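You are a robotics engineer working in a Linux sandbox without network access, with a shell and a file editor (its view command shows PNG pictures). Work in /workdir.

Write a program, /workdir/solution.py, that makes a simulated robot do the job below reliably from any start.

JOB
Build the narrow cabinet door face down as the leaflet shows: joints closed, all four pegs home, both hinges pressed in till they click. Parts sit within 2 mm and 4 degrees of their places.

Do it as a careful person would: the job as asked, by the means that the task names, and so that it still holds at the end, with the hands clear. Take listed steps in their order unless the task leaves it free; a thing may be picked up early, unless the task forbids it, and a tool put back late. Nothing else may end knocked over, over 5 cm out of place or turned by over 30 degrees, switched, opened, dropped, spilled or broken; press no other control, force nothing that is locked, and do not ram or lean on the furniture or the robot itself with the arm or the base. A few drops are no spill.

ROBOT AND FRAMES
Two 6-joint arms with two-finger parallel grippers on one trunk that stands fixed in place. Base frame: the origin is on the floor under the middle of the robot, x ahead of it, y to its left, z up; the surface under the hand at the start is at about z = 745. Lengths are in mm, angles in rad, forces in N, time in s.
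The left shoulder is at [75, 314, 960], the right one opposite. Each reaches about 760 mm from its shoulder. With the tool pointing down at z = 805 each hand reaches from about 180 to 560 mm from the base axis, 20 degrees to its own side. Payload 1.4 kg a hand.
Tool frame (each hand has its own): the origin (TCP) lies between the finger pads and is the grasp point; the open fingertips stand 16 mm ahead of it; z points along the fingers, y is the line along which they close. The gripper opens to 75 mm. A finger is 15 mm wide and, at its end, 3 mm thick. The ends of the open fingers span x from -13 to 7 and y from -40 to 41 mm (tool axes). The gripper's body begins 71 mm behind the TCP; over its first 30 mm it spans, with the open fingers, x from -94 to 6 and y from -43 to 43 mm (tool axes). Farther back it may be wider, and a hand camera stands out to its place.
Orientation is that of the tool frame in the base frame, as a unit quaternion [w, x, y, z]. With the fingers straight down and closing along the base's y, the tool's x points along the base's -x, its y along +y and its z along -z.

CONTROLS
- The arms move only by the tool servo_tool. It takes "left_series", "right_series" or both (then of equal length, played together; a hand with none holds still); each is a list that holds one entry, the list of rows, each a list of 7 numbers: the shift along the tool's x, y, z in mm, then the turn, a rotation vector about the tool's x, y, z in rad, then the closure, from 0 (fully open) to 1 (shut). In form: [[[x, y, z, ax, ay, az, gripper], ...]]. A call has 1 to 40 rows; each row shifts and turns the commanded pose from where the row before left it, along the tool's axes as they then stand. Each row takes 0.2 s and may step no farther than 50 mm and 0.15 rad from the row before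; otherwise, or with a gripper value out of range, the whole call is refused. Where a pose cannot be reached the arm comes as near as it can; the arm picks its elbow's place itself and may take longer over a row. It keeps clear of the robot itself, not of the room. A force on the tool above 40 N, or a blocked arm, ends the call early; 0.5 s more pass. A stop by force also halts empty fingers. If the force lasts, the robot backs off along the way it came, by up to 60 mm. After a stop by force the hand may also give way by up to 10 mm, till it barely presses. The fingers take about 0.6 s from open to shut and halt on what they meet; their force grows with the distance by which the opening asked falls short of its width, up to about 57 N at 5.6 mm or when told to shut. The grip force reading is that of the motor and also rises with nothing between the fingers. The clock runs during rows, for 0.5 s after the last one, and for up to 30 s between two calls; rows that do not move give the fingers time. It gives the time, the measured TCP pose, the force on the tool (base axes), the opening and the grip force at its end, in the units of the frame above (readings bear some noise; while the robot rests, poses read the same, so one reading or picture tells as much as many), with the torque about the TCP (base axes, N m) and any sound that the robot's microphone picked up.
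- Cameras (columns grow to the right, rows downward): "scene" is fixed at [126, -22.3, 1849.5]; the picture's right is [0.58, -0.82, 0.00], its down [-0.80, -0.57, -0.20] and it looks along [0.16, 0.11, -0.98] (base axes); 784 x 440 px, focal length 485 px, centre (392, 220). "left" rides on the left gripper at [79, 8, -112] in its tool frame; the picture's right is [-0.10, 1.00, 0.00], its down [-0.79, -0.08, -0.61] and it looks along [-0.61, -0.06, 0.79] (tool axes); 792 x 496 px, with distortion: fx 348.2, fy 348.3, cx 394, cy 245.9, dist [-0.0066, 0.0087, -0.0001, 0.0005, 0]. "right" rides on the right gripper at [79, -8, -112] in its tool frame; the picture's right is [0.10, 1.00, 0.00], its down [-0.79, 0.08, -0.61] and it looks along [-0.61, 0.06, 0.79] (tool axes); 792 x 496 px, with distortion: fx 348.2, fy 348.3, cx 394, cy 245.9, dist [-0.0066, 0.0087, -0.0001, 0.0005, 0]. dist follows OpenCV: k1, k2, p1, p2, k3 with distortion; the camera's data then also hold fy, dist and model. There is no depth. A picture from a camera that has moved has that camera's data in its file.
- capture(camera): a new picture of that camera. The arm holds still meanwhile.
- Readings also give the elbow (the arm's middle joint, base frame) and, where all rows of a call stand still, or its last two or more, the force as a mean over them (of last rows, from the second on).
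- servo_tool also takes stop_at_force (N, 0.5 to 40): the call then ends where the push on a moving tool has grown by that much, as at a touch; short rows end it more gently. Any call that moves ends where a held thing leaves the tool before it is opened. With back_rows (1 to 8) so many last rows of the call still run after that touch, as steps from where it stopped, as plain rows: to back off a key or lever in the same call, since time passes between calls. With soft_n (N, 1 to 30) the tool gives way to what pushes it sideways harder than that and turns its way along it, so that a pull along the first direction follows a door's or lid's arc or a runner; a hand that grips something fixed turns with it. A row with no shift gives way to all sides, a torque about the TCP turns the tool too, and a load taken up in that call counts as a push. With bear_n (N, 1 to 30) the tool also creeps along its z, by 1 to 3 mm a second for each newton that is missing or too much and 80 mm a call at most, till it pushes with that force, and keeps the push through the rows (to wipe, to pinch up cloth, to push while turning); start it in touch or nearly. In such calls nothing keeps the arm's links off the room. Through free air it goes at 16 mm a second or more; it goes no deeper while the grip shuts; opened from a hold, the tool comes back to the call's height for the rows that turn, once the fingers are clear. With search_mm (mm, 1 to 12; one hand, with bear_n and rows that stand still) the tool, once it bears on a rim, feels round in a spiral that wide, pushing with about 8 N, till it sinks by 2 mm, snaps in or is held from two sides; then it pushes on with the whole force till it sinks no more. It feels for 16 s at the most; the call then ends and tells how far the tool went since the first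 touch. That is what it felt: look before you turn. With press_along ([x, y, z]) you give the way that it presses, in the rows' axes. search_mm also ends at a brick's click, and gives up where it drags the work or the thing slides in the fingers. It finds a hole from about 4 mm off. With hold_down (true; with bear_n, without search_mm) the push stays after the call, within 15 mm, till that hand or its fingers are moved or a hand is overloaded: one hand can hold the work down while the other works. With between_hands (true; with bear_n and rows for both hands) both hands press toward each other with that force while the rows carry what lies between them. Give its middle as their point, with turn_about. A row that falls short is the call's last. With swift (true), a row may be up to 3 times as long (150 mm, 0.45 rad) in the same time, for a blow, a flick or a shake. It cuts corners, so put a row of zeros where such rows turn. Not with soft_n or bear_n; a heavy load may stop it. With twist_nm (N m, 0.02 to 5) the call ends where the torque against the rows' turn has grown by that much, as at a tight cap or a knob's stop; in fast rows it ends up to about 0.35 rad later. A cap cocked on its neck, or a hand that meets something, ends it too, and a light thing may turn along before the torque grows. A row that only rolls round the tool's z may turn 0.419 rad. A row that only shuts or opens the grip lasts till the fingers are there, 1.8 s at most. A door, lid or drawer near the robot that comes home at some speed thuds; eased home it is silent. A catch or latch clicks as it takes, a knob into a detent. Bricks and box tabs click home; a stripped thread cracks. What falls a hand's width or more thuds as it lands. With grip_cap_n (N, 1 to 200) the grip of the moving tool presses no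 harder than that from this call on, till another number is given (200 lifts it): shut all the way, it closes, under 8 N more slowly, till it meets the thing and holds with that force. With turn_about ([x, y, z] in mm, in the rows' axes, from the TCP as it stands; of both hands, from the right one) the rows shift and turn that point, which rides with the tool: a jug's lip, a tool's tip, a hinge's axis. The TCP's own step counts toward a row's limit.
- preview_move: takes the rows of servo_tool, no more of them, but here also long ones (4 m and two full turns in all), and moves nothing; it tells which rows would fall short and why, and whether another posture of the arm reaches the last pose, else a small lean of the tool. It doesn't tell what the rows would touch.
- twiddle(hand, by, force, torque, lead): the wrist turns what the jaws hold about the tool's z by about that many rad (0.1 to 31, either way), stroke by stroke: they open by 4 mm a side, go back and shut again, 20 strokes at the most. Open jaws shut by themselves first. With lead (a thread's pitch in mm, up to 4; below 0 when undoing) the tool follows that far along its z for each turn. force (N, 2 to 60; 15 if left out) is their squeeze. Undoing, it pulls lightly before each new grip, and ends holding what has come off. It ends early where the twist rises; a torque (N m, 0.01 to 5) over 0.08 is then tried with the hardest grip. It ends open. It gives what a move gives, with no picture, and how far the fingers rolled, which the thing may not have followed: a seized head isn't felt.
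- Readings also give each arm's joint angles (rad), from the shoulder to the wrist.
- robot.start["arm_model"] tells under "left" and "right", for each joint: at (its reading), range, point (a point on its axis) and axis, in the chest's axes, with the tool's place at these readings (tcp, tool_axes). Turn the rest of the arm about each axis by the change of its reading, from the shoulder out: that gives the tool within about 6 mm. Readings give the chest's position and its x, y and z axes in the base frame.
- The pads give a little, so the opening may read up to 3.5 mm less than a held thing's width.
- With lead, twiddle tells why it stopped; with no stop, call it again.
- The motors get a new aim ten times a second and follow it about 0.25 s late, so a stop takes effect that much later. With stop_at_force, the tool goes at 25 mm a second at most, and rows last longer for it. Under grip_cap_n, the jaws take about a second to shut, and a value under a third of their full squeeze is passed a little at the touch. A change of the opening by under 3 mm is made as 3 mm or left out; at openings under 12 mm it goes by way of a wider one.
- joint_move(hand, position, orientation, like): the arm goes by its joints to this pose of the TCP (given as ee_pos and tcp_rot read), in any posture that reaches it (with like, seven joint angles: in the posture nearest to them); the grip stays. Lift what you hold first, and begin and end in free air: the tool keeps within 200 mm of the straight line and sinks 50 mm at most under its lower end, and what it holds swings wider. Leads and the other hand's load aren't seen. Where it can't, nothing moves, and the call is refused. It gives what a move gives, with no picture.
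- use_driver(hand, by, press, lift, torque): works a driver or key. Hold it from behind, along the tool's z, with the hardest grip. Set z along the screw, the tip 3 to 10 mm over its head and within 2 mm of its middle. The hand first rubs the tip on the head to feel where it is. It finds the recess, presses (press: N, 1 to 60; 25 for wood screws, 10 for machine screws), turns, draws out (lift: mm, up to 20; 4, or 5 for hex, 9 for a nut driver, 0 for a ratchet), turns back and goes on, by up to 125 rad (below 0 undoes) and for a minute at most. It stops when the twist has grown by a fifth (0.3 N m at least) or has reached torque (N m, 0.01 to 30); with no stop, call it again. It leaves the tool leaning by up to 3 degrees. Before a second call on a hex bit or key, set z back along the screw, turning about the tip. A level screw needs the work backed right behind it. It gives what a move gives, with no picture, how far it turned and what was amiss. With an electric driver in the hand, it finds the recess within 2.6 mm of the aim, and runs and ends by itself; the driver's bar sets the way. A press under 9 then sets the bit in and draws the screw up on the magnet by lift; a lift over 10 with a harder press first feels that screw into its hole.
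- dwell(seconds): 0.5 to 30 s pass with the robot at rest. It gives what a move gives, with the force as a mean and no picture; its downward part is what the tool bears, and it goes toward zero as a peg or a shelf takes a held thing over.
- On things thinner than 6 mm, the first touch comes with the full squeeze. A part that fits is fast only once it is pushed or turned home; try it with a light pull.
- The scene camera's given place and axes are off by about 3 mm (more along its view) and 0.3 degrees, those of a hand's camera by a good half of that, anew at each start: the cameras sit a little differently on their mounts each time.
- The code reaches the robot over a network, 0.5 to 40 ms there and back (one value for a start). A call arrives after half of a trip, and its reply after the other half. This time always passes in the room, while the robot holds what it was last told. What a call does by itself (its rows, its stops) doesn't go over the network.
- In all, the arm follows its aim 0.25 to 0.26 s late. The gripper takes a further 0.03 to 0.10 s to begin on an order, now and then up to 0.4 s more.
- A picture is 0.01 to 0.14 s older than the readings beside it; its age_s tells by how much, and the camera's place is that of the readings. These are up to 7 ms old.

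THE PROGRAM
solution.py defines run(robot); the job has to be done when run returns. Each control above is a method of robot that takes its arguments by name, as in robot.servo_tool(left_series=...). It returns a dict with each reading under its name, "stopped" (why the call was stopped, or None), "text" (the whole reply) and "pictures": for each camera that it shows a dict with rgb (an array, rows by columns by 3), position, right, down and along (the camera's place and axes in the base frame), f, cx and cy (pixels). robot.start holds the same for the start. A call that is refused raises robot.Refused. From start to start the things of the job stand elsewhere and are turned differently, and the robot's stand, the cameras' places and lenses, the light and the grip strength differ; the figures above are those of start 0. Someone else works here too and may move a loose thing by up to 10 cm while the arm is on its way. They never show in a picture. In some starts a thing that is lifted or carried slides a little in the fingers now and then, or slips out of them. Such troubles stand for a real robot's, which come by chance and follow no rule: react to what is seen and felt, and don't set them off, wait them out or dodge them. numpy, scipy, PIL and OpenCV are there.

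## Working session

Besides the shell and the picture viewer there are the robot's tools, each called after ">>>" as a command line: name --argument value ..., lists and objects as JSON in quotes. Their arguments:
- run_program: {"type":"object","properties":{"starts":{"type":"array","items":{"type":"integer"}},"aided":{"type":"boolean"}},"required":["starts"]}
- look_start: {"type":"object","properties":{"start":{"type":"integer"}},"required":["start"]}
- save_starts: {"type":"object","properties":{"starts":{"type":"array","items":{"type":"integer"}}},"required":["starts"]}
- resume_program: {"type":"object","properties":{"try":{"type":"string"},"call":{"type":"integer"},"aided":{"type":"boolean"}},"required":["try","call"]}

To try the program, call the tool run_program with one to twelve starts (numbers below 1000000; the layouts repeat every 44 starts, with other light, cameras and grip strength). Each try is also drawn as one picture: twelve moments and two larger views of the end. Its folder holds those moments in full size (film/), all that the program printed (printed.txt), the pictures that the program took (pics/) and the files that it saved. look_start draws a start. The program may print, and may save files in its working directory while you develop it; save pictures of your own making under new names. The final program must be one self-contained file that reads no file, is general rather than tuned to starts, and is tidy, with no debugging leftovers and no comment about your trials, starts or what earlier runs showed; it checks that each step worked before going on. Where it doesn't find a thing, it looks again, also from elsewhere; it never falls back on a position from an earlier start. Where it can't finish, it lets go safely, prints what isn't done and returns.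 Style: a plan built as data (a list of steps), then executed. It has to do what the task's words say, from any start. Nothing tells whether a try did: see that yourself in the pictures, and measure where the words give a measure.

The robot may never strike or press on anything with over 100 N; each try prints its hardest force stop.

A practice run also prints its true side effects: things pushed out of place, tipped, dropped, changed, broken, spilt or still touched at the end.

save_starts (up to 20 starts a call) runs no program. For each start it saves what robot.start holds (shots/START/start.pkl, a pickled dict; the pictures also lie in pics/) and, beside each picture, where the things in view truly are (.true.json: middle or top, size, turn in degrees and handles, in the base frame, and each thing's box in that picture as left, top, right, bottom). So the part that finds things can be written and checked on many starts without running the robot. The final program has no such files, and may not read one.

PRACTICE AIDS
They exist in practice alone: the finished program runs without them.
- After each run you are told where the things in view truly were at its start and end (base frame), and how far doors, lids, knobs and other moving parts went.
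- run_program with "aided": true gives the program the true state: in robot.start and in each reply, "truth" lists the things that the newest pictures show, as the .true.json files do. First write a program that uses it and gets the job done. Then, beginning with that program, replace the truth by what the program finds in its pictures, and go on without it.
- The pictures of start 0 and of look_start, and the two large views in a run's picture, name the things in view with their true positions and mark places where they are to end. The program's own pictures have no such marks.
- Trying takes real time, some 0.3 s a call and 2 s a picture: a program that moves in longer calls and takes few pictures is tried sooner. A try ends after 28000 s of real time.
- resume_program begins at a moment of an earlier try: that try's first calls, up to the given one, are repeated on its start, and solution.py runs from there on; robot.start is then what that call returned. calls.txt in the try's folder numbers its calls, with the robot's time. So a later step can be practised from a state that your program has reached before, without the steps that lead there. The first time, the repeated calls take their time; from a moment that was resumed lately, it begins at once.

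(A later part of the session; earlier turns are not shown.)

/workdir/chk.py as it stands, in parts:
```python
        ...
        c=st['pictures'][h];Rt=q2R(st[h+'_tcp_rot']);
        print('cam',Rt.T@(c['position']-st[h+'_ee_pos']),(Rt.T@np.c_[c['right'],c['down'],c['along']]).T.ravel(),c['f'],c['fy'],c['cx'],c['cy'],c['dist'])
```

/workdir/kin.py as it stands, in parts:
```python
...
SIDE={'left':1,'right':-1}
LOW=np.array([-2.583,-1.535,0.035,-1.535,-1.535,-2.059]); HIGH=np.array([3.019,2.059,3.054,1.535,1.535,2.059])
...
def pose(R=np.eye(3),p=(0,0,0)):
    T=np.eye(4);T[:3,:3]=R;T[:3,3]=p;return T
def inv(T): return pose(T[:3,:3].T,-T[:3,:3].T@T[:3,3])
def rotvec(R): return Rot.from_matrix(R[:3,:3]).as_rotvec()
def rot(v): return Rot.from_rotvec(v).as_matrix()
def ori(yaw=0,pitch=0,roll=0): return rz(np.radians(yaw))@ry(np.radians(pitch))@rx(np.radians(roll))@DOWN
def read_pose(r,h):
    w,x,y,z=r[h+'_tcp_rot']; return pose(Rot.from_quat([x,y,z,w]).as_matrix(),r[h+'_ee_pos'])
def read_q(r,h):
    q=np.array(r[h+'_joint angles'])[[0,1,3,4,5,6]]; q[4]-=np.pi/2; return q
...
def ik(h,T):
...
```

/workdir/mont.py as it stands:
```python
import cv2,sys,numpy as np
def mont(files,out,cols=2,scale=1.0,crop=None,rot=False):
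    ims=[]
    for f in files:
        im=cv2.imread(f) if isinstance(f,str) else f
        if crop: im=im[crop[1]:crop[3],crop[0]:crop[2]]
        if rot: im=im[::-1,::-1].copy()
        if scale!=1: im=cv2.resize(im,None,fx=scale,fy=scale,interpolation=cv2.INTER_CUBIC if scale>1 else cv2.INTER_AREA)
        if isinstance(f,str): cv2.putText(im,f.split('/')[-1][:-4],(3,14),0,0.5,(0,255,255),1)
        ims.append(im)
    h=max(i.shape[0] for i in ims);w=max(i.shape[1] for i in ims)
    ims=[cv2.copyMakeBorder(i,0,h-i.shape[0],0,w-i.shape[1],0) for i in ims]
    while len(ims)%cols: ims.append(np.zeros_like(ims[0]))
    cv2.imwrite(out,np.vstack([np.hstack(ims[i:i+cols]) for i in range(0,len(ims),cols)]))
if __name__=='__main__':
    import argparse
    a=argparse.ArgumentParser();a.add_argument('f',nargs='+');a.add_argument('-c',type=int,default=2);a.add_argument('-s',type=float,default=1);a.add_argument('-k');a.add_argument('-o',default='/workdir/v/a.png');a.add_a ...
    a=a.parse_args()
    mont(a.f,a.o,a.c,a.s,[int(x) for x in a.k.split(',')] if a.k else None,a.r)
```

View /workdir/v/a.png

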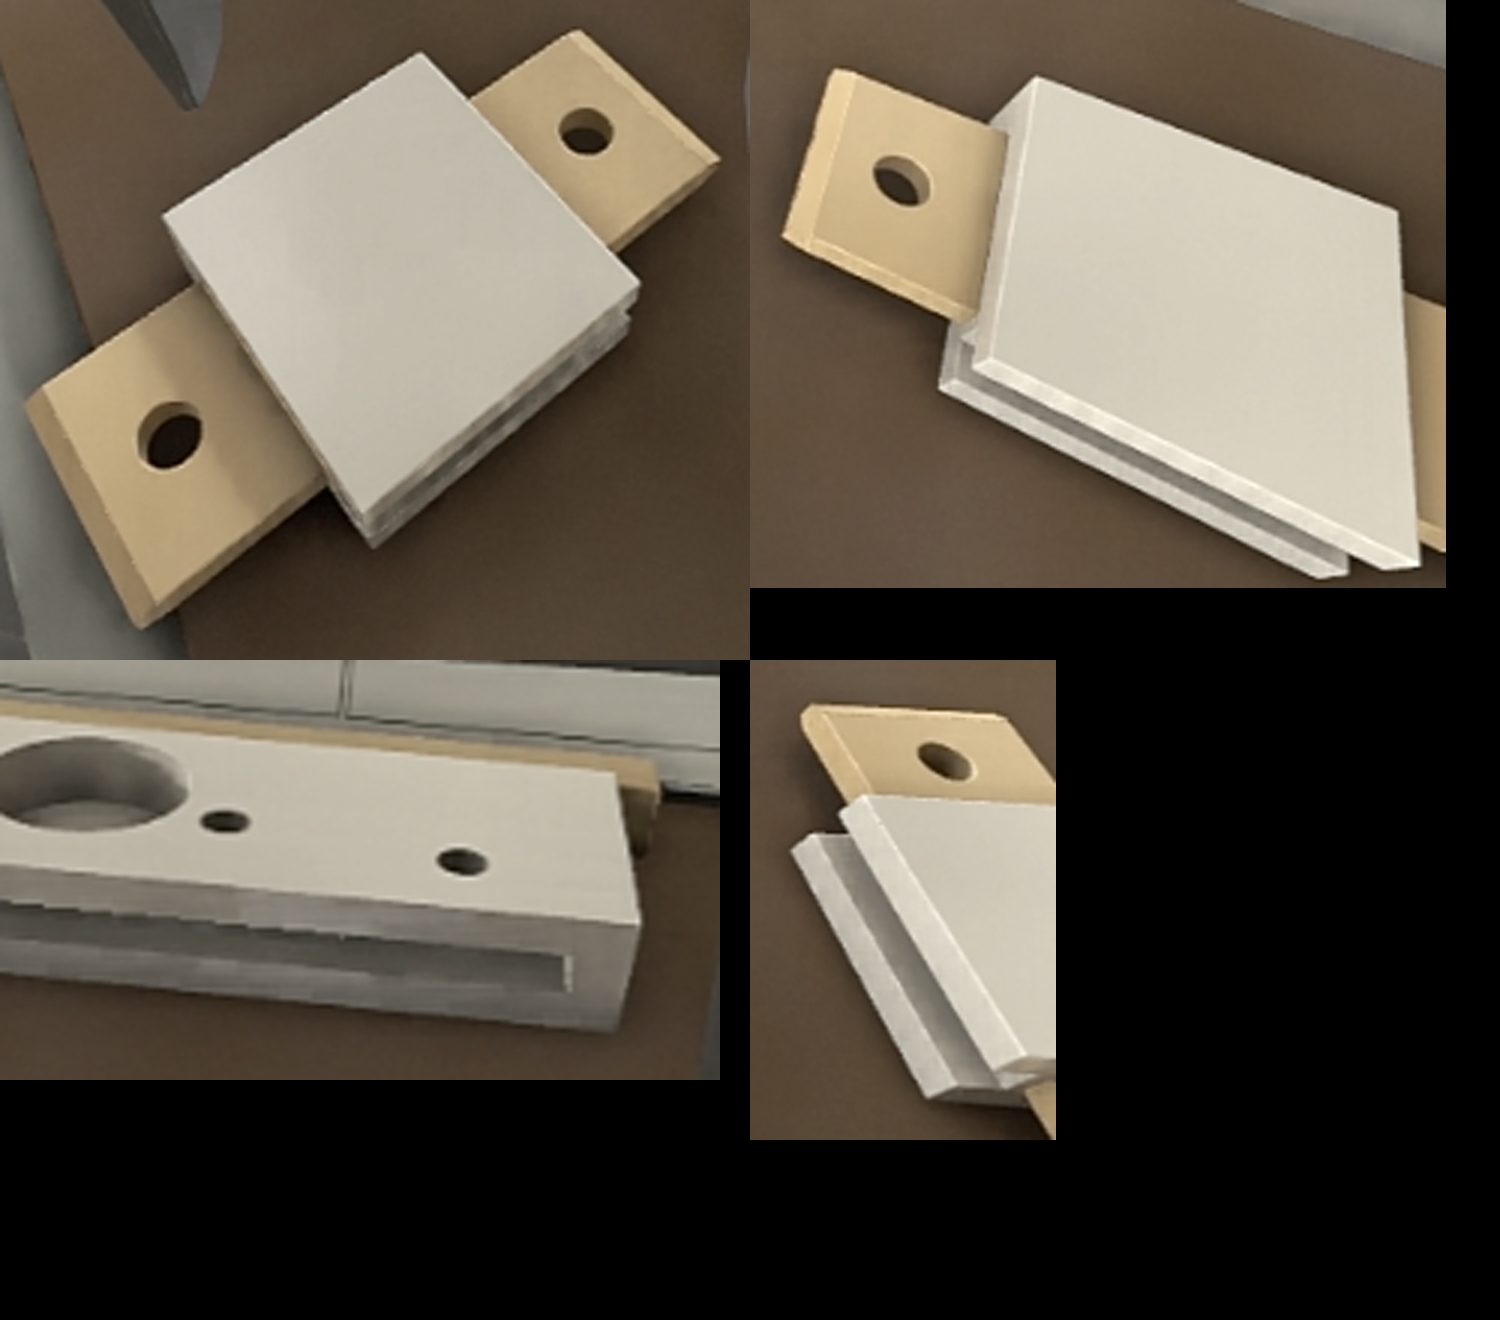

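```bash
cd /workdir; ls -l --time-style=full-iso runs/006_start*/log.pkl runs/006_start*/solution.py solution.py runs/006_start*/film.png; du -sh runs/*; df -h . | tail -1
```

```text
-rw-r--r-- 1 agent agent  1533826 1970-01-01 00:00:00.000000000 +0000 runs/006_start0/film.png
-rw-r--r-- 1 agent agent 38401578 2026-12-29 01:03:50.078285406 +0000 runs/006_start0/log.pkl
-rw-r--r-- 1 agent agent     4438 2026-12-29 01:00:19.127331948 +0000 runs/006_start0/solution.py
-rw-r--r-- 1 agent agent  1463531 1970-01-01 00:00:00.000000000 +0000 runs/006_start12/film.png
-rw-r--r-- 1 agent agent 38444031 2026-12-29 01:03:52.290285500 +0000 runs/006_start12/log.pkl
-rw-r--r-- 1 agent agent     4438 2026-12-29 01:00:19.166150756 +0000 runs/006_start12/solution.py
-rw-r--r-- 1 agent agent  1435724 1970-01-01 00:00:00.000000000 +0000 runs/006_start27/film.png
-rw-r--r-- 1 agent agent 38428648 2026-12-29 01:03:47.022285277 +0000 runs/006_start27/log.pkl
-rw-r--r-- 1 agent agent     4438 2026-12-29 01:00:19.609915003 +0000 runs/006_start27/solution.py
-rw-r--r-- 1 agent agent     4438 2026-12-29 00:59:51.667953747 +0000 solution.py
1.7M	runs/004_start5
34M	runs/005_start0
58M	runs/006_start0
62M	runs/006_start12
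60M	runs/006_start27
/dev/vda        252G  1.8G   80G   3% /
```

```bash
cd /workdir; cat > solution.py <<'EOF'
import pickle,time
EOF
cat kin.py >> solution.py; cat >> solution.py <<'EOF'
def run(robot):
    cmd={h:read_pose(robot.start,h) for h in SIDE}
    log=[]; last={'r':robot.start}
    def rows_to(h,T,g,step=25,ang=0.12):
        A=cmd[h]; rv=rotvec(inv(A)@T); d=T[:3,3]-A[:3,3]
        n=int(max(1,np.ceil(np.linalg.norm(d)/step),np.ceil(np.linalg.norm(rv)/ang)))
        rows=[];Rc=A[:3,:3]
        for i in range(n):
            rows.append([float(x) for x in list(Rc.T@d/n)+list(rv/n)+[g]]); Rc=Rc@rot(rv/n)
        cmd[h]=T.copy(); return rows
    def move(h,T,g=0,wait=2,**k):
        q=ik(h,T)
        if q is None or (q<LOW).any() or (q>HIGH).any(): print('skip',h,T[:3,3],q); return False
        rows=rows_to(h,T,g,**k)+[[0,0,0,0,0,0,g]]*wait
        r=robot.servo_tool(**{h+'_series':[rows]}); last['r']=r
        log.append(dict(h=h,cmd=T.copy(),r={k:v for k,v in r.items() if k not in('pictures','text')}))
        return True
    def snap(h):
        r=robot.capture(camera=h); log[-1]['pic']=r['pictures'][h]; log[-1]['truth']=r.get('truth')
    def look(h,tgt,yaw,pitch,z,roll=0,d=(-0.4,0,0.92)):
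        R=ori(yaw,pitch,roll); lk=R@np.array(d); camz=z+(R@(79,0,-112))[2]
        cam=np.array(tgt)-lk*(tgt[2]-camz)/lk[2]
        if move(h,pose(R,cam-R@(79,0,-112))): snap(h)
    tr=robot.start['truth']
    B=[t for t in tr if t['name']=='bored stile'][0]['centre']; bx,by=B[:2]
    for h in ('right','left'):
        move('left' if h=='right' else 'right',pose(ori(),(280,450 if h=='right' else -300,970)))
        move(h,pose(ori(0,-30),(bx-30,by,900)))
        for g in (0,0.25,0.5,0.75,0.9,1,0):
            move(h,cmd[h],g,wait=5); snap(h)
    h='left'
    for t in [t for t in tr if 'hinge' in t['name']]:
        c=t['centre']; z=860 if t['tilt']<10 else 825
        for yaw,pitch in ((0,0),(-45,0),(-90,0),(-90,-25),(-45,-25),(0,-25),(45,0),(90,0),(90,-25),(0,20)):
            look(h,c,yaw,pitch,865)
    move(h,pose(ori(),(280,450,970)))
    h='right'
    move(h,pose(ori(),(280,-200,900)))
    c=[t for t in tr if 'panel' in t['name']][0]['centre']
    look(h,c,0,-30,810); look(h,(c[0],c[1]+100,760),-40,-30,810); look(h,c,0,0,850)
    for t in [t for t in tr if 'rail' in t['name']]:
        for yaw,pitch in ((0,0),(-60,-10),(60,-25),(100,-25),(30,10)):
            look(h,t['centre'],yaw,pitch,820)
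    pickle.dump(log,open('log.pkl','wb'))
EOF
```

```text
(no output)
```

>>> run_program --starts '[7,31,16]' --aided true

```text
start 7: the program ran to its end; ended at 107 s after 94 calls; force stops 0; side effects: none; picture: runs/007_start7/film.png
truly, at the start (base frame, mm): bored stile middle [500.0, -54.0, 763.0], turned -90.0 degrees; plain stile middle [577.0, 277.0, 763.0], turned 2.0 degrees; door rail middle [280.0, -262.0, 763.0], turned -133.0 degrees; door rail middle [302.0, -393.0, 763.0], turned 80.0 degrees; raised door panel middle [455.0, -339.0, 760.0], turned -90.0 degrees; walnut peg middle [451.0, 226.0, 772.0], turned -90.0 degrees; walnut peg middle [451.0, 181.0, 772.0], turned -90.0 degrees; walnut peg middle [501.0, 226.0, 772.0], turned -90.0 degrees; walnut peg middle [501.0, 181.0, 772.0], turned -90.0 degrees; press-in hinge middle [263.0, 230.0, 766.0], turned -99.0 degrees; press-in hinge middle [370.0, 204.0, 790.0], turned -90.0 degrees; door layout board middle [488.0, -54.0, 756.0], turned -90.0 degrees; cabinet door leaflet middle [651.0, -54.0, 887.0], turned -90.0 degrees
truly, at the end (base frame, mm): bored stile middle [500.0, -54.0, 763.0], turned -90.0 degrees; plain stile middle [577.0, 277.0, 763.0], turned 2.0 degrees; door rail middle [280.0, -262.0, 763.0], turned -133.0 degrees; door rail middle [302.0, -393.0, 763.0], turned 80.0 degrees; raised door panel middle [455.0, -339.0, 760.0], turned -90.0 degrees; walnut peg middle [451.0, 226.0, 772.0], turned -90.0 degrees; walnut peg middle [451.0, 181.0, 772.0], turned -90.0 degrees; walnut peg middle [501.0, 226.0, 772.0], turned -90.0 degrees; walnut peg middle [501.0, 181.0, 772.0], turned -90.0 degrees; press-in hinge middle [263.0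, 230.0, 766.0], turned -99.0 degrees; press-in hinge middle [370.0, 204.0, 790.0], turned -90.0 degrees; folded orange t-shirt middle [404.0, -631.0, 774.0], turned -89.0 degrees; folded orange t-shirt middle [412.0, -628.0, 754.0], turned -91.0 degrees; door layout board middle [488.0, -54.0, 756.0], turned -90.0 degrees
skip left [263.         160.04670965 865.        ] [0.69818934 0.15971576 2.12662095 1.14649013 0.32966778 2.31776614]
skip left [370.         161.17240658 865.        ] [0.4996961  0.44755042 1.73448579 1.1793812  0.38002531 2.11293669]
skip right [ 305.90418767 -415.14174856  820.        ] [-0.52378598  0.33849371  2.1035365   0.99083909 -0.32963057 -2.31789732]

start 31: the program ran to its end; ended at 114 s after 98 calls; force stops 0; side effects: none; picture: runs/007_start31/film.png
truly, at the start (base frame, mm): bored stile middle [501.0, 46.0, 763.0], turned -90.0 degrees; plain stile middle [396.0, 411.0, 763.0], turned 0.0 degrees; door rail middle [271.0, -57.0, 763.0], turned 63.0 degrees; door rail middle [306.0, -274.0, 763.0], turned -156.0 degrees; raised door panel middle [455.0, -239.0, 760.0], turned -90.0 degrees; walnut peg middle [451.0, 326.0, 772.0], turned -90.0 degrees; walnut peg middle [451.0, 281.0, 772.0], turned -90.0 degrees; walnut peg middle [501.0, 326.0, 772.0], turned -90.0 degrees; walnut peg middle [501.0, 281.0, 772.0], turned -90.0 degrees; press-in hinge middle [271.0, 335.0, 766.0], turned 99.0 degrees; press-in hinge middle [370.0, 304.0, 790.0], turned -90.0 degrees; door layout board middle [488.0, 46.0, 756.0], turned -90.0 degrees; cabinet door leaflet middle [651.0, 46.0, 887.0], turned -90.0 degrees
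truly, at the end (base frame, mm): bored stile middle [501.0, 46.0, 763.0], turned -90.0 degrees; plain stile middle [396.0, 411.0, 763.0], turned 0.0 degrees; door rail middle [271.0, -57.0, 763.0], turned 63.0 degrees; door rail middle [306.0, -274.0, 763.0], turned -156.0 degrees; raised door panel middle [385.0, -208.0, 760.0], turned -90.0 degrees; walnut peg middle [451.0, 326.0, 772.0], turned -90.0 degrees; walnut peg middle [451.0, 281.0, 772.0], turned -90.0 degrees; walnut peg middle [501.0, 326.0, 772.0], turned -90.0 degrees; walnut peg middle [501.0, 281.0, 772.0], turned -90.0 degrees; press-in hinge middle [271.0, 335.0, 766.0], turned 99.0 degrees; press-in hinge middle [370.0, 304.0, 790.0], turned -90.0 degrees; folded orange t-shirt middle [404.0, -531.0, 774.0], turned -89.0 degrees; folded orange t-shirt middle [412.0, -528.0, 754.0], turned -91.0 degrees; door layout board middle [488.0, 46.0, 756.0], turned -90.0 degrees
skip left [271.         404.95329035 865.        ] [-0.57037883  0.09539069  2.19667695  1.09618134 -0.36368039 -2.18675163]

start 16: the program ran to its end; ended at 123 s after 93 calls; force stops 0; side effects: none; picture: runs/007_start16/film.png
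truly, at the start (base frame, mm): bored stile middle [557.0, 108.0, 763.0], turned -91.0 degrees; plain stile middle [569.0, 499.0, 763.0], turned 176.0 degrees; door rail middle [362.0, -122.0, 763.0], turned -91.0 degrees; door rail middle [350.0, -18.0, 763.0], turned 169.0 degrees; raised door panel middle [506.0, -176.0, 760.0], turned -91.0 degrees; walnut peg middle [513.0, 389.0, 772.0], turned -91.0 degrees; walnut peg middle [512.0, 344.0, 772.0], turned -91.0 degrees; walnut peg middle [563.0, 388.0, 772.0], turned -91.0 degrees; press-in hinge middle [318.0, 417.0, 766.0], turned 84.0 degrees; press-in hinge middle [300.0, 125.0, 760.0], turned 89.0 degrees; door layout board middle [544.0, 109.0, 756.0], turned -91.0 degrees
truly, at the end (base frame, mm): bored stile middle [557.0, 108.0, 763.0], turned -91.0 degrees; plain stile middle [569.0, 499.0, 763.0], turned 176.0 degrees; door rail middle [362.0, -122.0, 763.0], turned -91.0 degrees; door rail middle [440.0, -31.0, 763.0], turned 172.0 degrees; raised door panel middle [506.0, -176.0, 760.0], turned -91.0 degrees; walnut peg middle [513.0, 389.0, 772.0], turned -91.0 degrees; walnut peg middle [512.0, 344.0, 772.0], turned -91.0 degrees; walnut peg middle [563.0, 388.0, 772.0], turned -91.0 degrees; walnut peg middle [562.0, 343.0, 772.0], turned -91.0 degrees; press-in hinge middle [318.0, 417.0, 766.0], turned 84.0 degrees; press-in hinge middle [300.0, 125.0, 760.0], turned 89.0 degrees; door layout board middle [544.0, 109.0, 756.0], turned -91.0 degrees; cabinet door leaflet middle [708.0, 105.0, 887.0], turned -91.0 degrees
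skip right [527. 108. 900.] None
skip left [318.         486.95329035 865.        ] [-0.70010602  0.41190267  1.79264986  1.22890186 -0.32911685 -2.31970624]
skip left [300.         109.65217391 865.        ] [ 0.54758156  0.14120372  2.14794682  0.85244212 -0.          2.11837789]
skip left [300.          48.26528541 865.        ] [0.86592747 0.54380392 1.5977263  1.34134885 0.27737166 2.48481976]
```

```bash
cd /workdir; cat > crops.py <<'EOF'
from kin import *
import pickle,cv2
from mont import mont
def camT(p): return pose(np.c_[p['right'],p['down'],p['along']],p['position'])
out=[]
for s,idx in ((7,(0,2,3,5,7,9,11,12,14,17)),(16,(0,3,5,9,12,14))):
    L=pickle.load(open(f'runs/007_start{s}/log.pkl','rb'))
    E=[e for e in L if 'pic' in e and e['h']=='left'][7:]
    for i in idx:
        if i>=len(E): continue
        e=E[i];p=e['pic'];best=None
        for t in e['truth']:
            if 'hinge' in t['name']:
                c=inv(camT(p))@np.r_[t['centre'],1];u=c[:2]/c[2]*p['f']+(p['cx'],p['cy'])
                d=np.linalg.norm(u-(396,150))
                if best is None or d<best[0]: best=(d,u)
        u=best[1].astype(int)
        im=cv2.copyMakeBorder(p['rgb'][:,:,::-1],100,100,100,100,0)[u[1]+10:u[1]+190,u[0]+10:u[0]+190][::-1,::-1]
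        im=(255*(im/255.)**0.75).astype(np.uint8)
        im=cv2.resize(im,None,fx=2.2,fy=2.2,interpolation=cv2.INTER_CUBIC);cv2.putText(im,f'{s}:{i}',(3,14),0,0.5,(0,255,255),1);out.append(im)
mont(out,'v/a.png',4)
EOF
python3 crops.py
```

```text
(no output)
```

View /workdir/v/a.png

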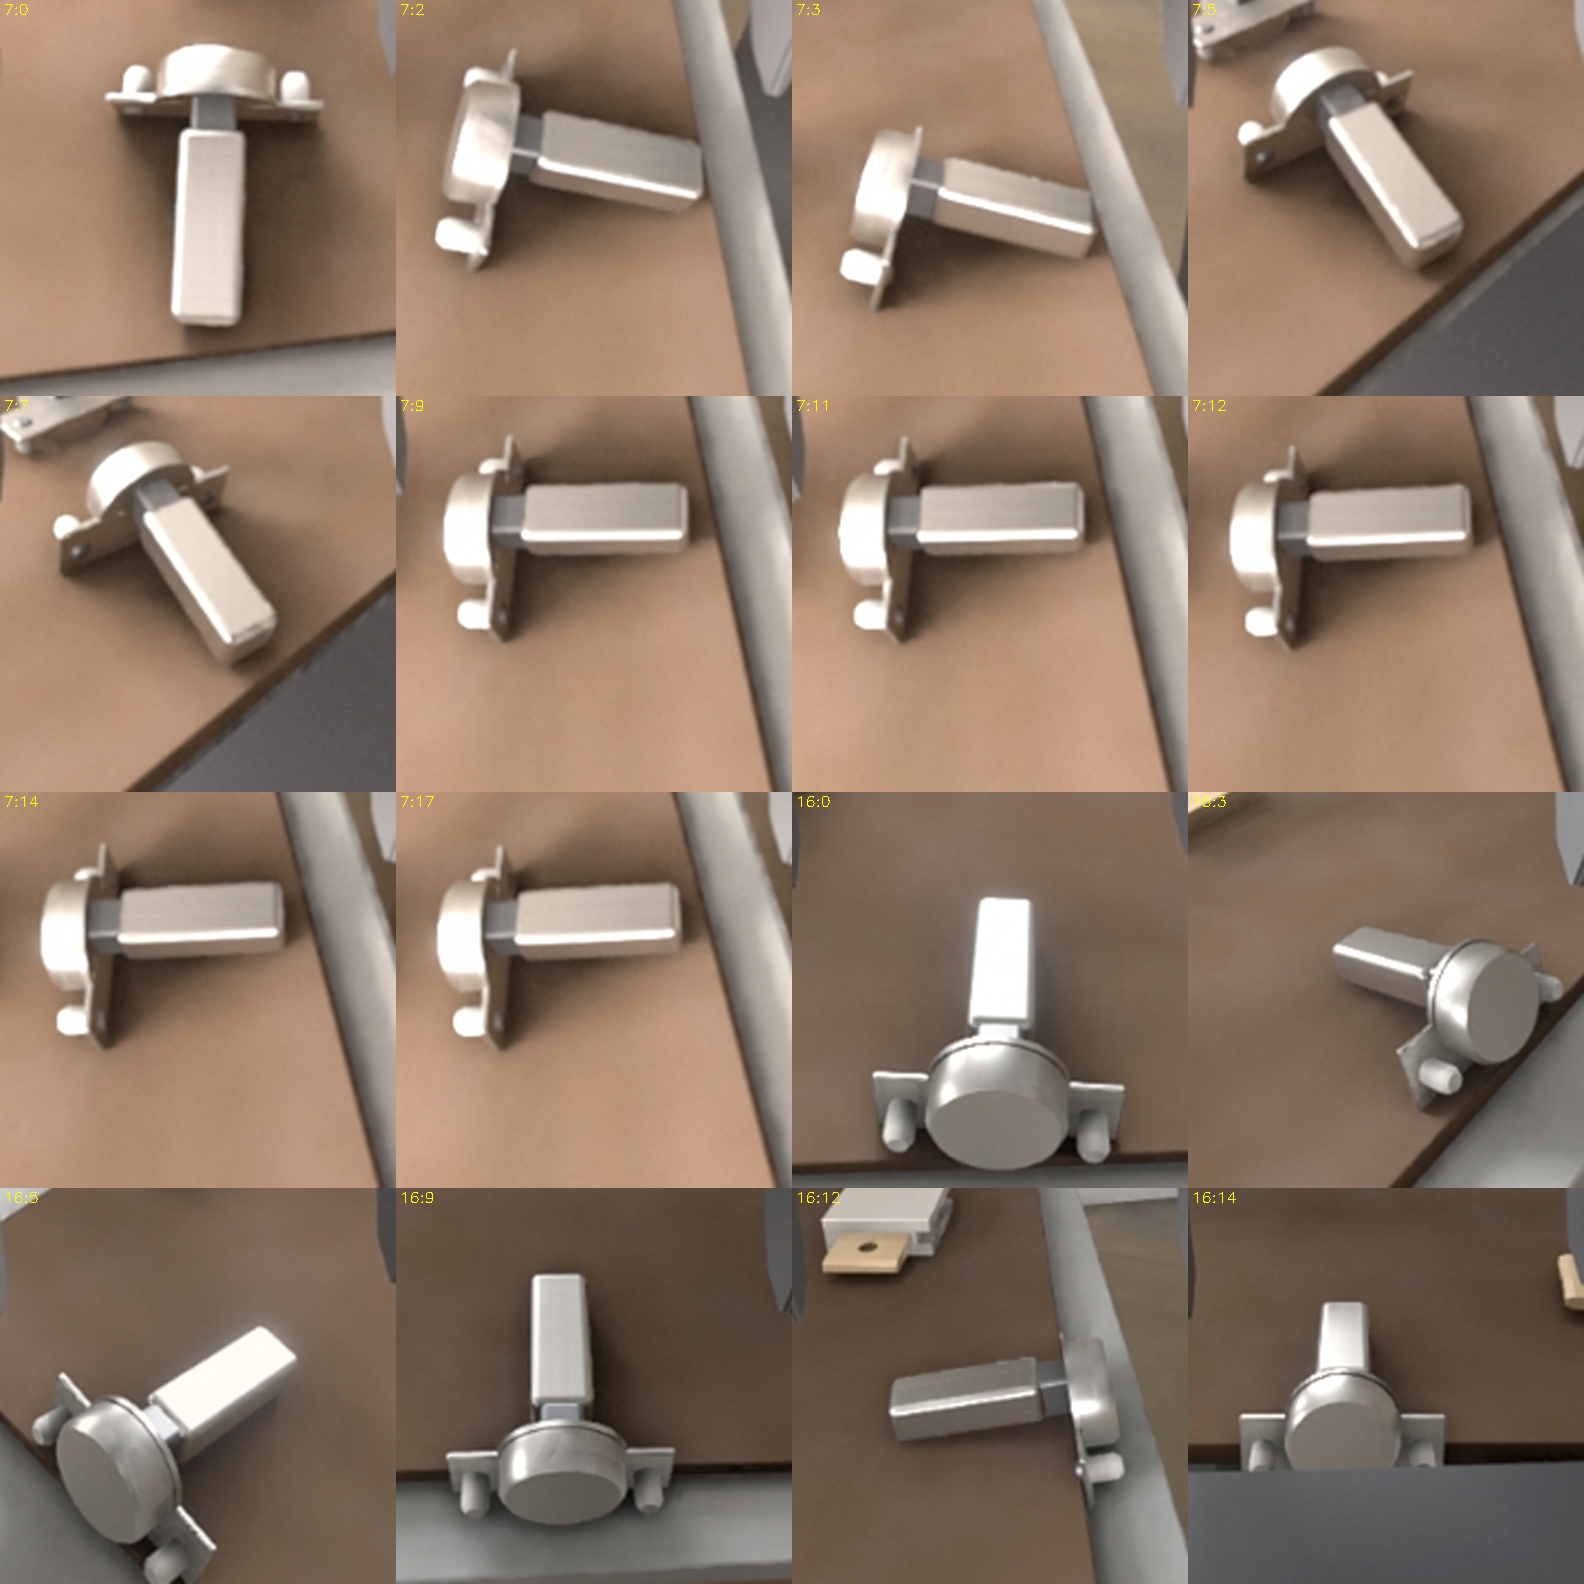

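```bash
cd /workdir; cat > an2.py <<'EOF'
import pickle,cv2,numpy as np
from mont import mont
out=[]
for s in (7,31):
    L=pickle.load(open(f'runs/007_start{s}/log.pkl','rb'))
    for h in ('right','left'):
        E=[e for e in L if 'pic' in e and e['h']==h][:7]
        print([e['r'][h+'_opening'] for e in E],[e['r'][h+'_finger_force'] for e in E])
        if s==31:
            for i in (0,2,5): out.append((255*(E[i]['pic']['rgb'][150:,100:700,::-1]/255.)**0.6).astype(np.uint8))
out=[out[i] for i in (0,3,1,4,2,5)]
mont(out,'v/a.png',2,1.25)
EOF
python3 an2.py
```

```text
[74.9, 55.9, 37.9, 19.0, 7.9, 0.0, 74.9] [0.1, 0.1, 0.1, 0.1, 0.1, 46.2, 0.0]
[74.9, 55.9, 37.9, 19.0, 7.9, 0.0, 74.9] [0.0, 0.0, 0.0, 0.0, 0.1, 45.9, 0.1]
[75.0, 56.0, 38.0, 19.0, 8.0, 0.0, 75.0] [0.0, 0.0, 0.0, 0.1, 0.0, 41.2, 0.0]
[75.0, 56.0, 38.0, 19.0, 8.0, 0.0, 75.0] [0.2, 0.2, 0.1, 0.2, 0.2, 41.0, 0.1]
```

View /workdir/v/a.png

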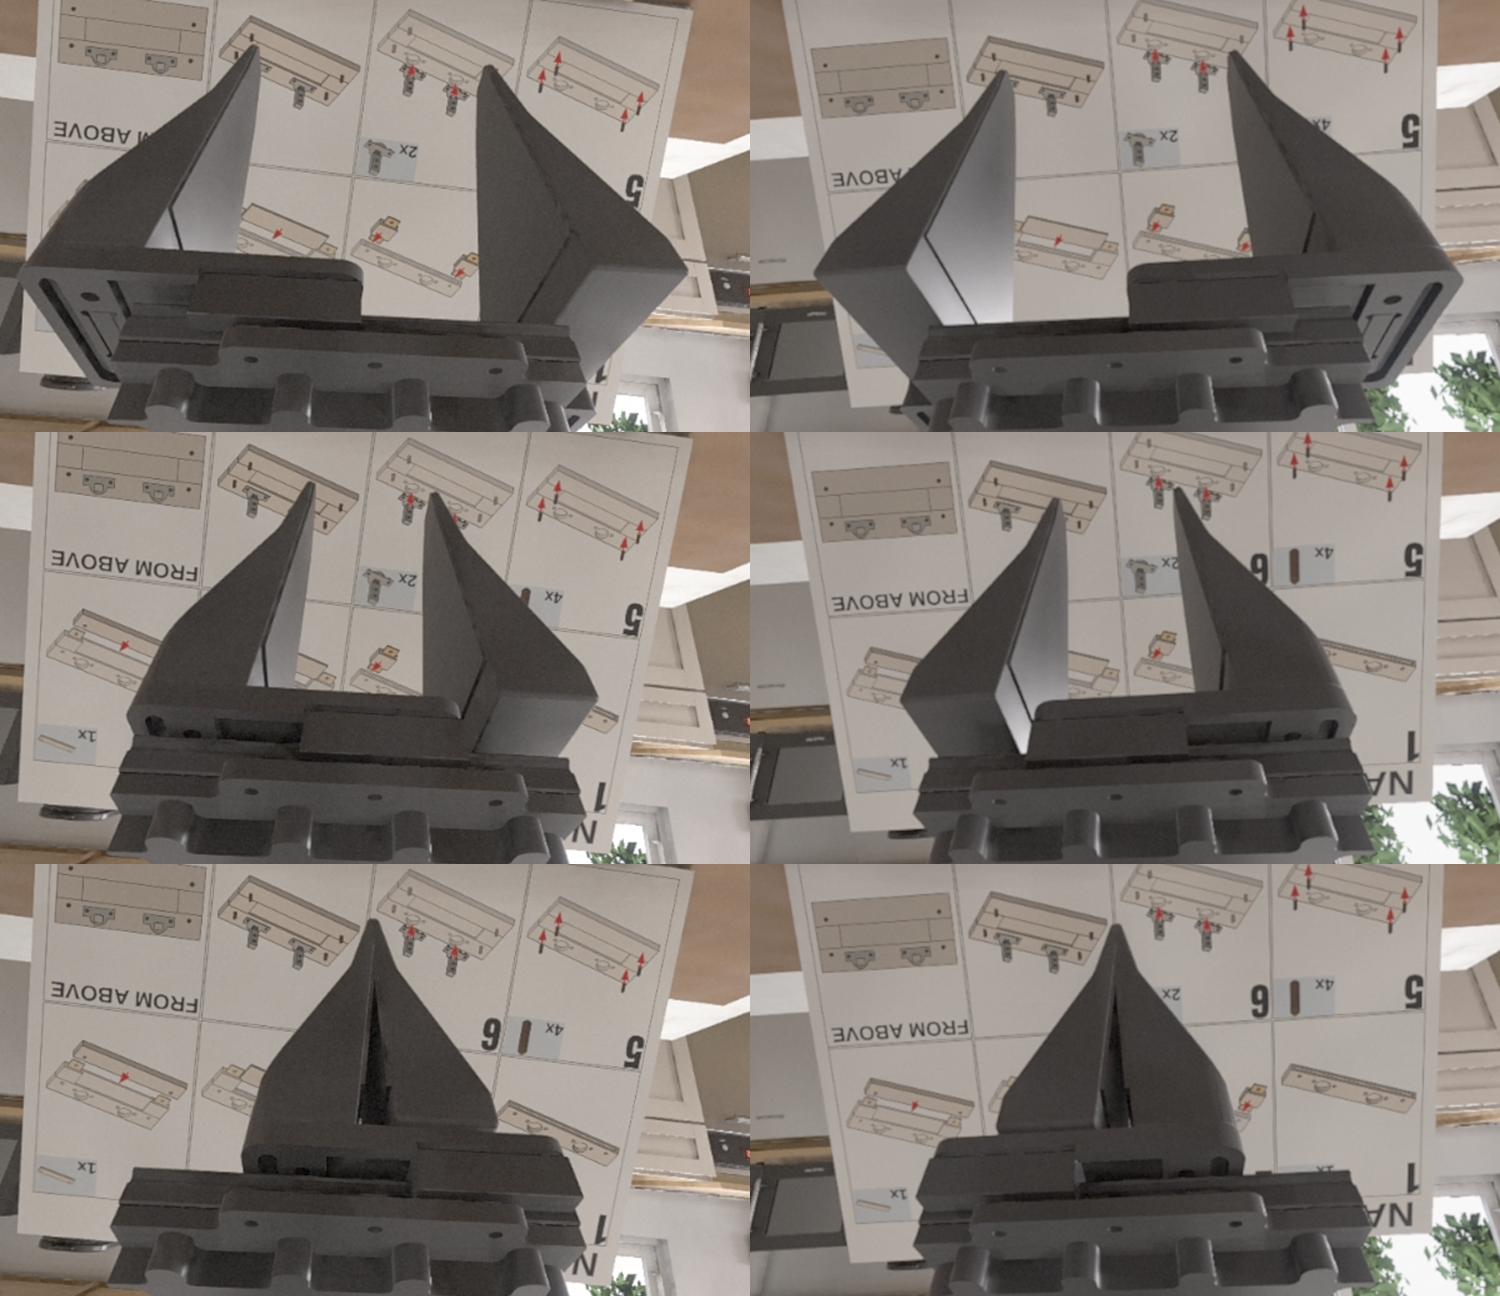

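```bash
cd /workdir; python3 - <<'EOF'
s=open('solution.py').read()
i=s.index("    for h in ('right','left'):\n        move('left' if")
s=s[:i]+'''
    move('right',pose(ori(0,0),(300,-250,950)))
    move('left',pose(ori(0,0),(300,120,930)))
    move('right',pose(ori(90,-45),(330,-120,960))); snap('right'); log[-1]['other']=log[-2]
    move('right',pose(ori(90,-60),(300,-120,960))); snap('right')
    move('right',pose(ori(90,-65),(300,-20,930))); snap('right')
    move('left',pose(ori(-60,0),(300,200,930)))
    move('right',pose(ori(90,-65),(300,-60,960))); snap('right')
    move('left',pose(ori(30,0),(300,200,930)))
    move('right',pose(ori(90,-65),(300,-60,960))); snap('right')
    move('right',pose(ori(0,0),(300,-250,950)))
    # stiffness: press closed fingers on the board
    h='right'
    move(h,pose(ori(0,0),(360,-20,800)),1)
    for z in (780,770,765,760,750,740,730,720,710,700,720,740,760,780,800):
        move(h,pose(ori(0,0),(360,-20,z)),1,step=5); r=last['r']
        print(z,r['stopped'],r['right_ee_pos'],r['right_ft_force'],r['right_moment'],np.round(1000*(read_q(r,h)-ik(h,cmd[h]))))
        if z in(765,740,700): snap(h)
    r=robot.servo_tool(right_series=[[[0,0,5,0,0,0,1]]*14],stop_at_force=5); print(r['text'])
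    for k in range(3):
        r=robot.servo_tool(right_series=[[[0,0,0,0,0,0,1]]*3]); print(r['right_ee_pos'],r['right_ft_force'])
    for k in range(3):
        r=robot.servo_tool(right_series=[[[0,0,-10,0,0,0,1]]+[[0,0,0,0,0,0,1]]*2]); print(r['right_ee_pos'],r['right_ft_force'])
    r=robot.servo_tool(right_series=[[[0,0,0,0,0,0,1]]*25],bear_n=20); print(r['text'])
    for k in range(2):
        r=robot.servo_tool(right_series=[[[0,0,0,0,0,0,1]]*3]); print(r['right_ee_pos'],r['right_ft_force'])
    for k in range(5):
        r=robot.servo_tool(right_series=[[[0,0,-10,0,0,0,1]]+[[0,0,0,0,0,0,1]]*2]); print(r['right_ee_pos'],r['right_ft_force'])
    r=robot.joint_move(hand='right',position=[360,-20,850],orientation=[0,0,1,0]); print(r['text'])
    pickle.dump(log,open('log.pkl','wb'))
'''
open('solution.py','w').write(s)
EOF
```

```text
(no output)
```

>>> run_program --starts '[0]' --aided true

```text
start 0: the program ran to its end; ended at 76 s after 51 calls; force stops 0; side effects: none; picture: runs/008_start0/film.png
truly, at the start (base frame, mm): bored stile middle [501.0, 46.0, 763.0], turned -90.0 degrees; plain stile middle [367.0, 427.0, 763.0], turned -6.0 degrees; door rail middle [266.0, -87.0, 763.0], turned -81.0 degrees; door rail middle [310.0, -289.0, 763.0], turned 90.0 degrees; raised door panel middle [455.0, -239.0, 760.0], turned -90.0 degrees; walnut peg middle [451.0, 326.0, 772.0], turned -90.0 degrees; walnut peg middle [451.0, 281.0, 772.0], turned -90.0 degrees; walnut peg middle [501.0, 326.0, 772.0], turned -90.0 degrees; walnut peg middle [501.0, 281.0, 772.0], turned -90.0 degrees; press-in hinge middle [290.0, 304.0, 790.0], turned -90.0 degrees; press-in hinge middle [224.0, 250.0, 760.0], turned -89.0 degrees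; door layout board middle [488.0, 46.0, 756.0], turned -90.0 degrees; cabinet door leaflet middle [651.0, 46.0, 887.0], turned -90.0 degrees
truly, at the end (base frame, mm): bored stile middle [501.0, 46.0, 763.0], turned -90.0 degrees; plain stile middle [367.0, 427.0, 763.0], turned -6.0 degrees; door rail middle [266.0, -87.0, 763.0], turned -81.0 degrees; raised door panel middle [455.0, -239.0, 760.0], turned -90.0 degrees; walnut peg middle [451.0, 281.0, 772.0], turned -90.0 degrees; walnut peg middle [501.0, 326.0, 772.0], turned -90.0 degrees; walnut peg middle [501.0, 281.0, 772.0], turned -90.0 degrees; press-in hinge middle [290.0, 304.0, 790.0], turned -90.0 degrees; press-in hinge middle [224.0, 250.0, 760.0], turned -89.0 degrees; door layout board middle [488.0, 46.0, 756.0], turned -90.0 degrees; cabinet door leaflet middle [651.0, 46.0, 887.0], turned -90.0 degrees
ight_joint angles: [0.675, 0.869, 0.0, 1.431, 0.819, 1.557, 0.67]
right_elbow: [233.1, -162.0, 1130.0]
right joints allow a turn about the tool's z of: [1.396, -2.793]
chest position: [0.1, 0.0, 960.0]
chest axes: [[1.0, 0.0, 0.0], [0.0, 1.0, 0.0], [0.0, 0.0, 1.0]]
stopped in row 11 (right hand): the force on the tool changed by as much as was asked; the commanded pose now lies on the row's line, as far along as the tool got
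[365.8, -17.1, 771.5] [-0.3, -0.4, 0.5]
[365.8, -17.1, 771.5] [-0.8, -0.3, 1.0]
[365.8, -17.1, 771.5] [-0.1, -0.3, 0.9]
[364.0, -19.1, 772.1] [0.6, 0.5, -0.2]
[359.0, -22.9, 775.0] [0.4, -0.3, -1.0]
[359.8, -22.5, 785.0] [-0.6, 1.2, -1.1]
time: 67.5
left_ee_pos: [298.2, 198.7, 927.0]
left_tcp_rot: [-0.011, -0.249, 0.968, 0.004]
left_ft_force: [0.6, 0.2, -0.2]
left_mean force: [0.05, -0.01, 0.2]
left_moment: [0.01, -0.03, 0.02]
left_opening: 75.0
left_finger_force: 0.0
left_joint angles: [0.279, 0.103, 0.0, 1.932, 1.127, 1.567, 0.784]
left_elbow: [105.1, 287.1, 1223.0]
right_ee_pos: [369.4, -13.5, 769.4]
right_tcp_rot: [0.007, -0.001, 1.0, 0.021]
right_ft_force: [-2.8, -5.4, 18.9]
right_mean force: [-1.1, -2.84, 11.64]
right_moment: [-0.05, 0.08, 0.05]
right_opening: 0.0
right_finger_force: 39.5
right_joint angles: [0.674, 0.878, 0.0, 1.421, 0.806, 1.548, 0.67]
right_elbow: [234.0, -161.0, 1129.1]
right joints allow a turn about the tool's z of: [1.396, -2.793]
chest position: [-0.1, -0.1, 960.0]
chest axes: [[1.0, 0.0, 0.0003], [0.0, 1.0, 0.0001], [-0.0003, -0.0001, 1.0]]
[369.4, -13.5, 769.4] [-1.4, -5.2, 20.2]
[369.4, -13.5, 769.4] [-3.4, -4.9, 19.2]
[369.5, -13.6, 769.7] [-1.2, -3.4, 16.0]
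[369.6, -13.8, 770.3] [-0.4, -1.4, 11.9]
[369.7, -13.8, 770.6] [-0.5, -1.8, 8.7]
[369.8, -13.6, 771.0] [-0.5, -0.8, 5.0]
[369.7, -13.8, 771.4] [0.7, 0.0, 1.4]
time: 76.2
left_ee_pos: [298.1, 198.7, 926.9]
left_tcp_rot: [-0.011, -0.249, 0.968, 0.004]
left_ft_force: [0.1, 0.3, -0.2]
left_moment: [-0.01, 0.01, -0.01]
left_opening: 75.0
left_finger_force: 0.0
left_joint angles: [0.279, 0.103, 0.0, 1.932, 1.127, 1.567, 0.784]
left_elbow: [105.1, 287.1, 1223.0]
right_ee_pos: [366.2, -17.9, 839.9]
right_tcp_rot: [0.004, -0.004, 1.0, 0.011]
right_ft_force: [0.1, -0.6, 0.2]
right_moment: [0.0, -0.07, 0.04]
right_opening: 0.0
right_finger_force: 39.7
right_joint angles: [0.674, 0.764, 0.0, 1.33, 1.028, 1.559, 0.668]
right_elbow: [217.9, -174.1, 1150.8]
chest position: [-0.0, 0.0, 960.0]
chest axes: [[1.0, 0.0, 0.0001], [0.0, 1.0, 0.0], [-0.0001, 0.0, 1.0]]
```

```bash
cd /workdir; head -16 runs/008_start0/printed.txt; grep -A8 '^right_ee_pos' runs/008_start0/printed.txt | head -9;  cd runs/008_start0/pics; ls *right.png; python3 /workdir/mont.py $(ls *right.png | sed -n '2,5p') -r
```

```text
780 None [360.7, -20.5, 789.0] [-0.3, -0.9, 0.7] [0.0, 0.04, 0.05] [ -6. -24.   3.  11. -12. -13.]
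770 None [362.6, -18.9, 781.1] [-0.4, -0.2, 0.3] [-0.02, 0.01, -0.01] [ -6. -24.  -6.  15. -12. -13.]
765 None [363.9, -17.6, 777.2] [0.6, 0.2, 1.2] [0.0, 0.04, 0.04] [ -6. -24. -10.  12. -12. -13.]
760 None [365.0, -16.4, 772.8] [-0.2, 1.2, 0.7] [0.01, 0.02, 0.04] [ -6. -25. -12.  12. -12. -13.]
750 None [365.2, -16.3, 770.7] [-0.3, -1.5, 7.1] [-0.03, 0.07, 0.03] [ -4. -41. -17.  32. -12. -11.]
740 None [365.1, -16.3, 770.3] [-0.2, -1.3, 11.4] [-0.05, 0.06, 0.05] [ -4. -61. -21.  57. -12. -11.]
730 None [364.9, -16.0, 770.0] [-1.3, -3.6, 16.2] [-0.04, 0.02, 0.02] [ -4. -83. -24.  82. -12. -11.]
720 None [364.9, -16.0, 769.6] [-1.5, -4.8, 20.7] [-0.05, 0.07, 0.0] [  -4. -104.  -25.  106.  -14.  -11.]
710 None [364.8, -16.1, 769.2] [-1.7, -5.3, 26.0] [-0.05, 0.14, 0.0] [  -6. -125.  -29.  134.  -16.  -11.]
700 None [365.0, -16.1, 768.8] [-1.7, -6.7, 30.1] [-0.06, 0.15, 0.02] [  -9. -139.  -43.  172.  -25.  -11.]
720 None [365.1, -16.3, 769.5] [0.3, -3.0, 21.6] [-0.1, 0.15, 0.0] [ -9. -94. -44. 126. -26. -11.]
740 None [365.4, -16.1, 770.3] [1.9, -1.2, 12.9] [-0.05, 0.08, 0.0] [-11. -51. -39.  75. -26. -11.]
760 None [365.8, -16.5, 771.1] [2.1, 0.9, 6.6] [0.01, 0.07, 0.03] [-11.  -9. -30.  25. -26. -13.]
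780 None [365.3, -17.0, 771.7] [2.3, 2.3, 0.0] [0.08, -0.04, -0.04] [-11.  27. -13. -25. -23. -13.]
800 None [357.1, -24.5, 784.3] [1.1, 0.6, -1.1] [-0.01, -0.03, 0.01] [ -8.  36.   8. -16. -12. -13.]
time: 55.3
right_ee_pos: [365.8, -17.1, 771.4]
right_tcp_rot: [0.004, -0.002, 1.0, 0.013]
right_ft_force: [0.1, 0.1, 2.0]
right_moment: [-0.04, -0.03, -0.03]
right_opening: 0.0
right_finger_force: 39.3
right_joint angles: [0.675, 0.869, 0.0, 1.431, 0.819, 1.557, 0.67]
right_elbow: [233.1, -162.0, 1130.0]
right joints allow a turn about the tool's z of: [1.396, -2.793]
000_right.png
005_right.png
008_right.png
010_right.png
014_right.png
017_right.png
025_right.png
030_right.png
036_right.png
039_right.png
```

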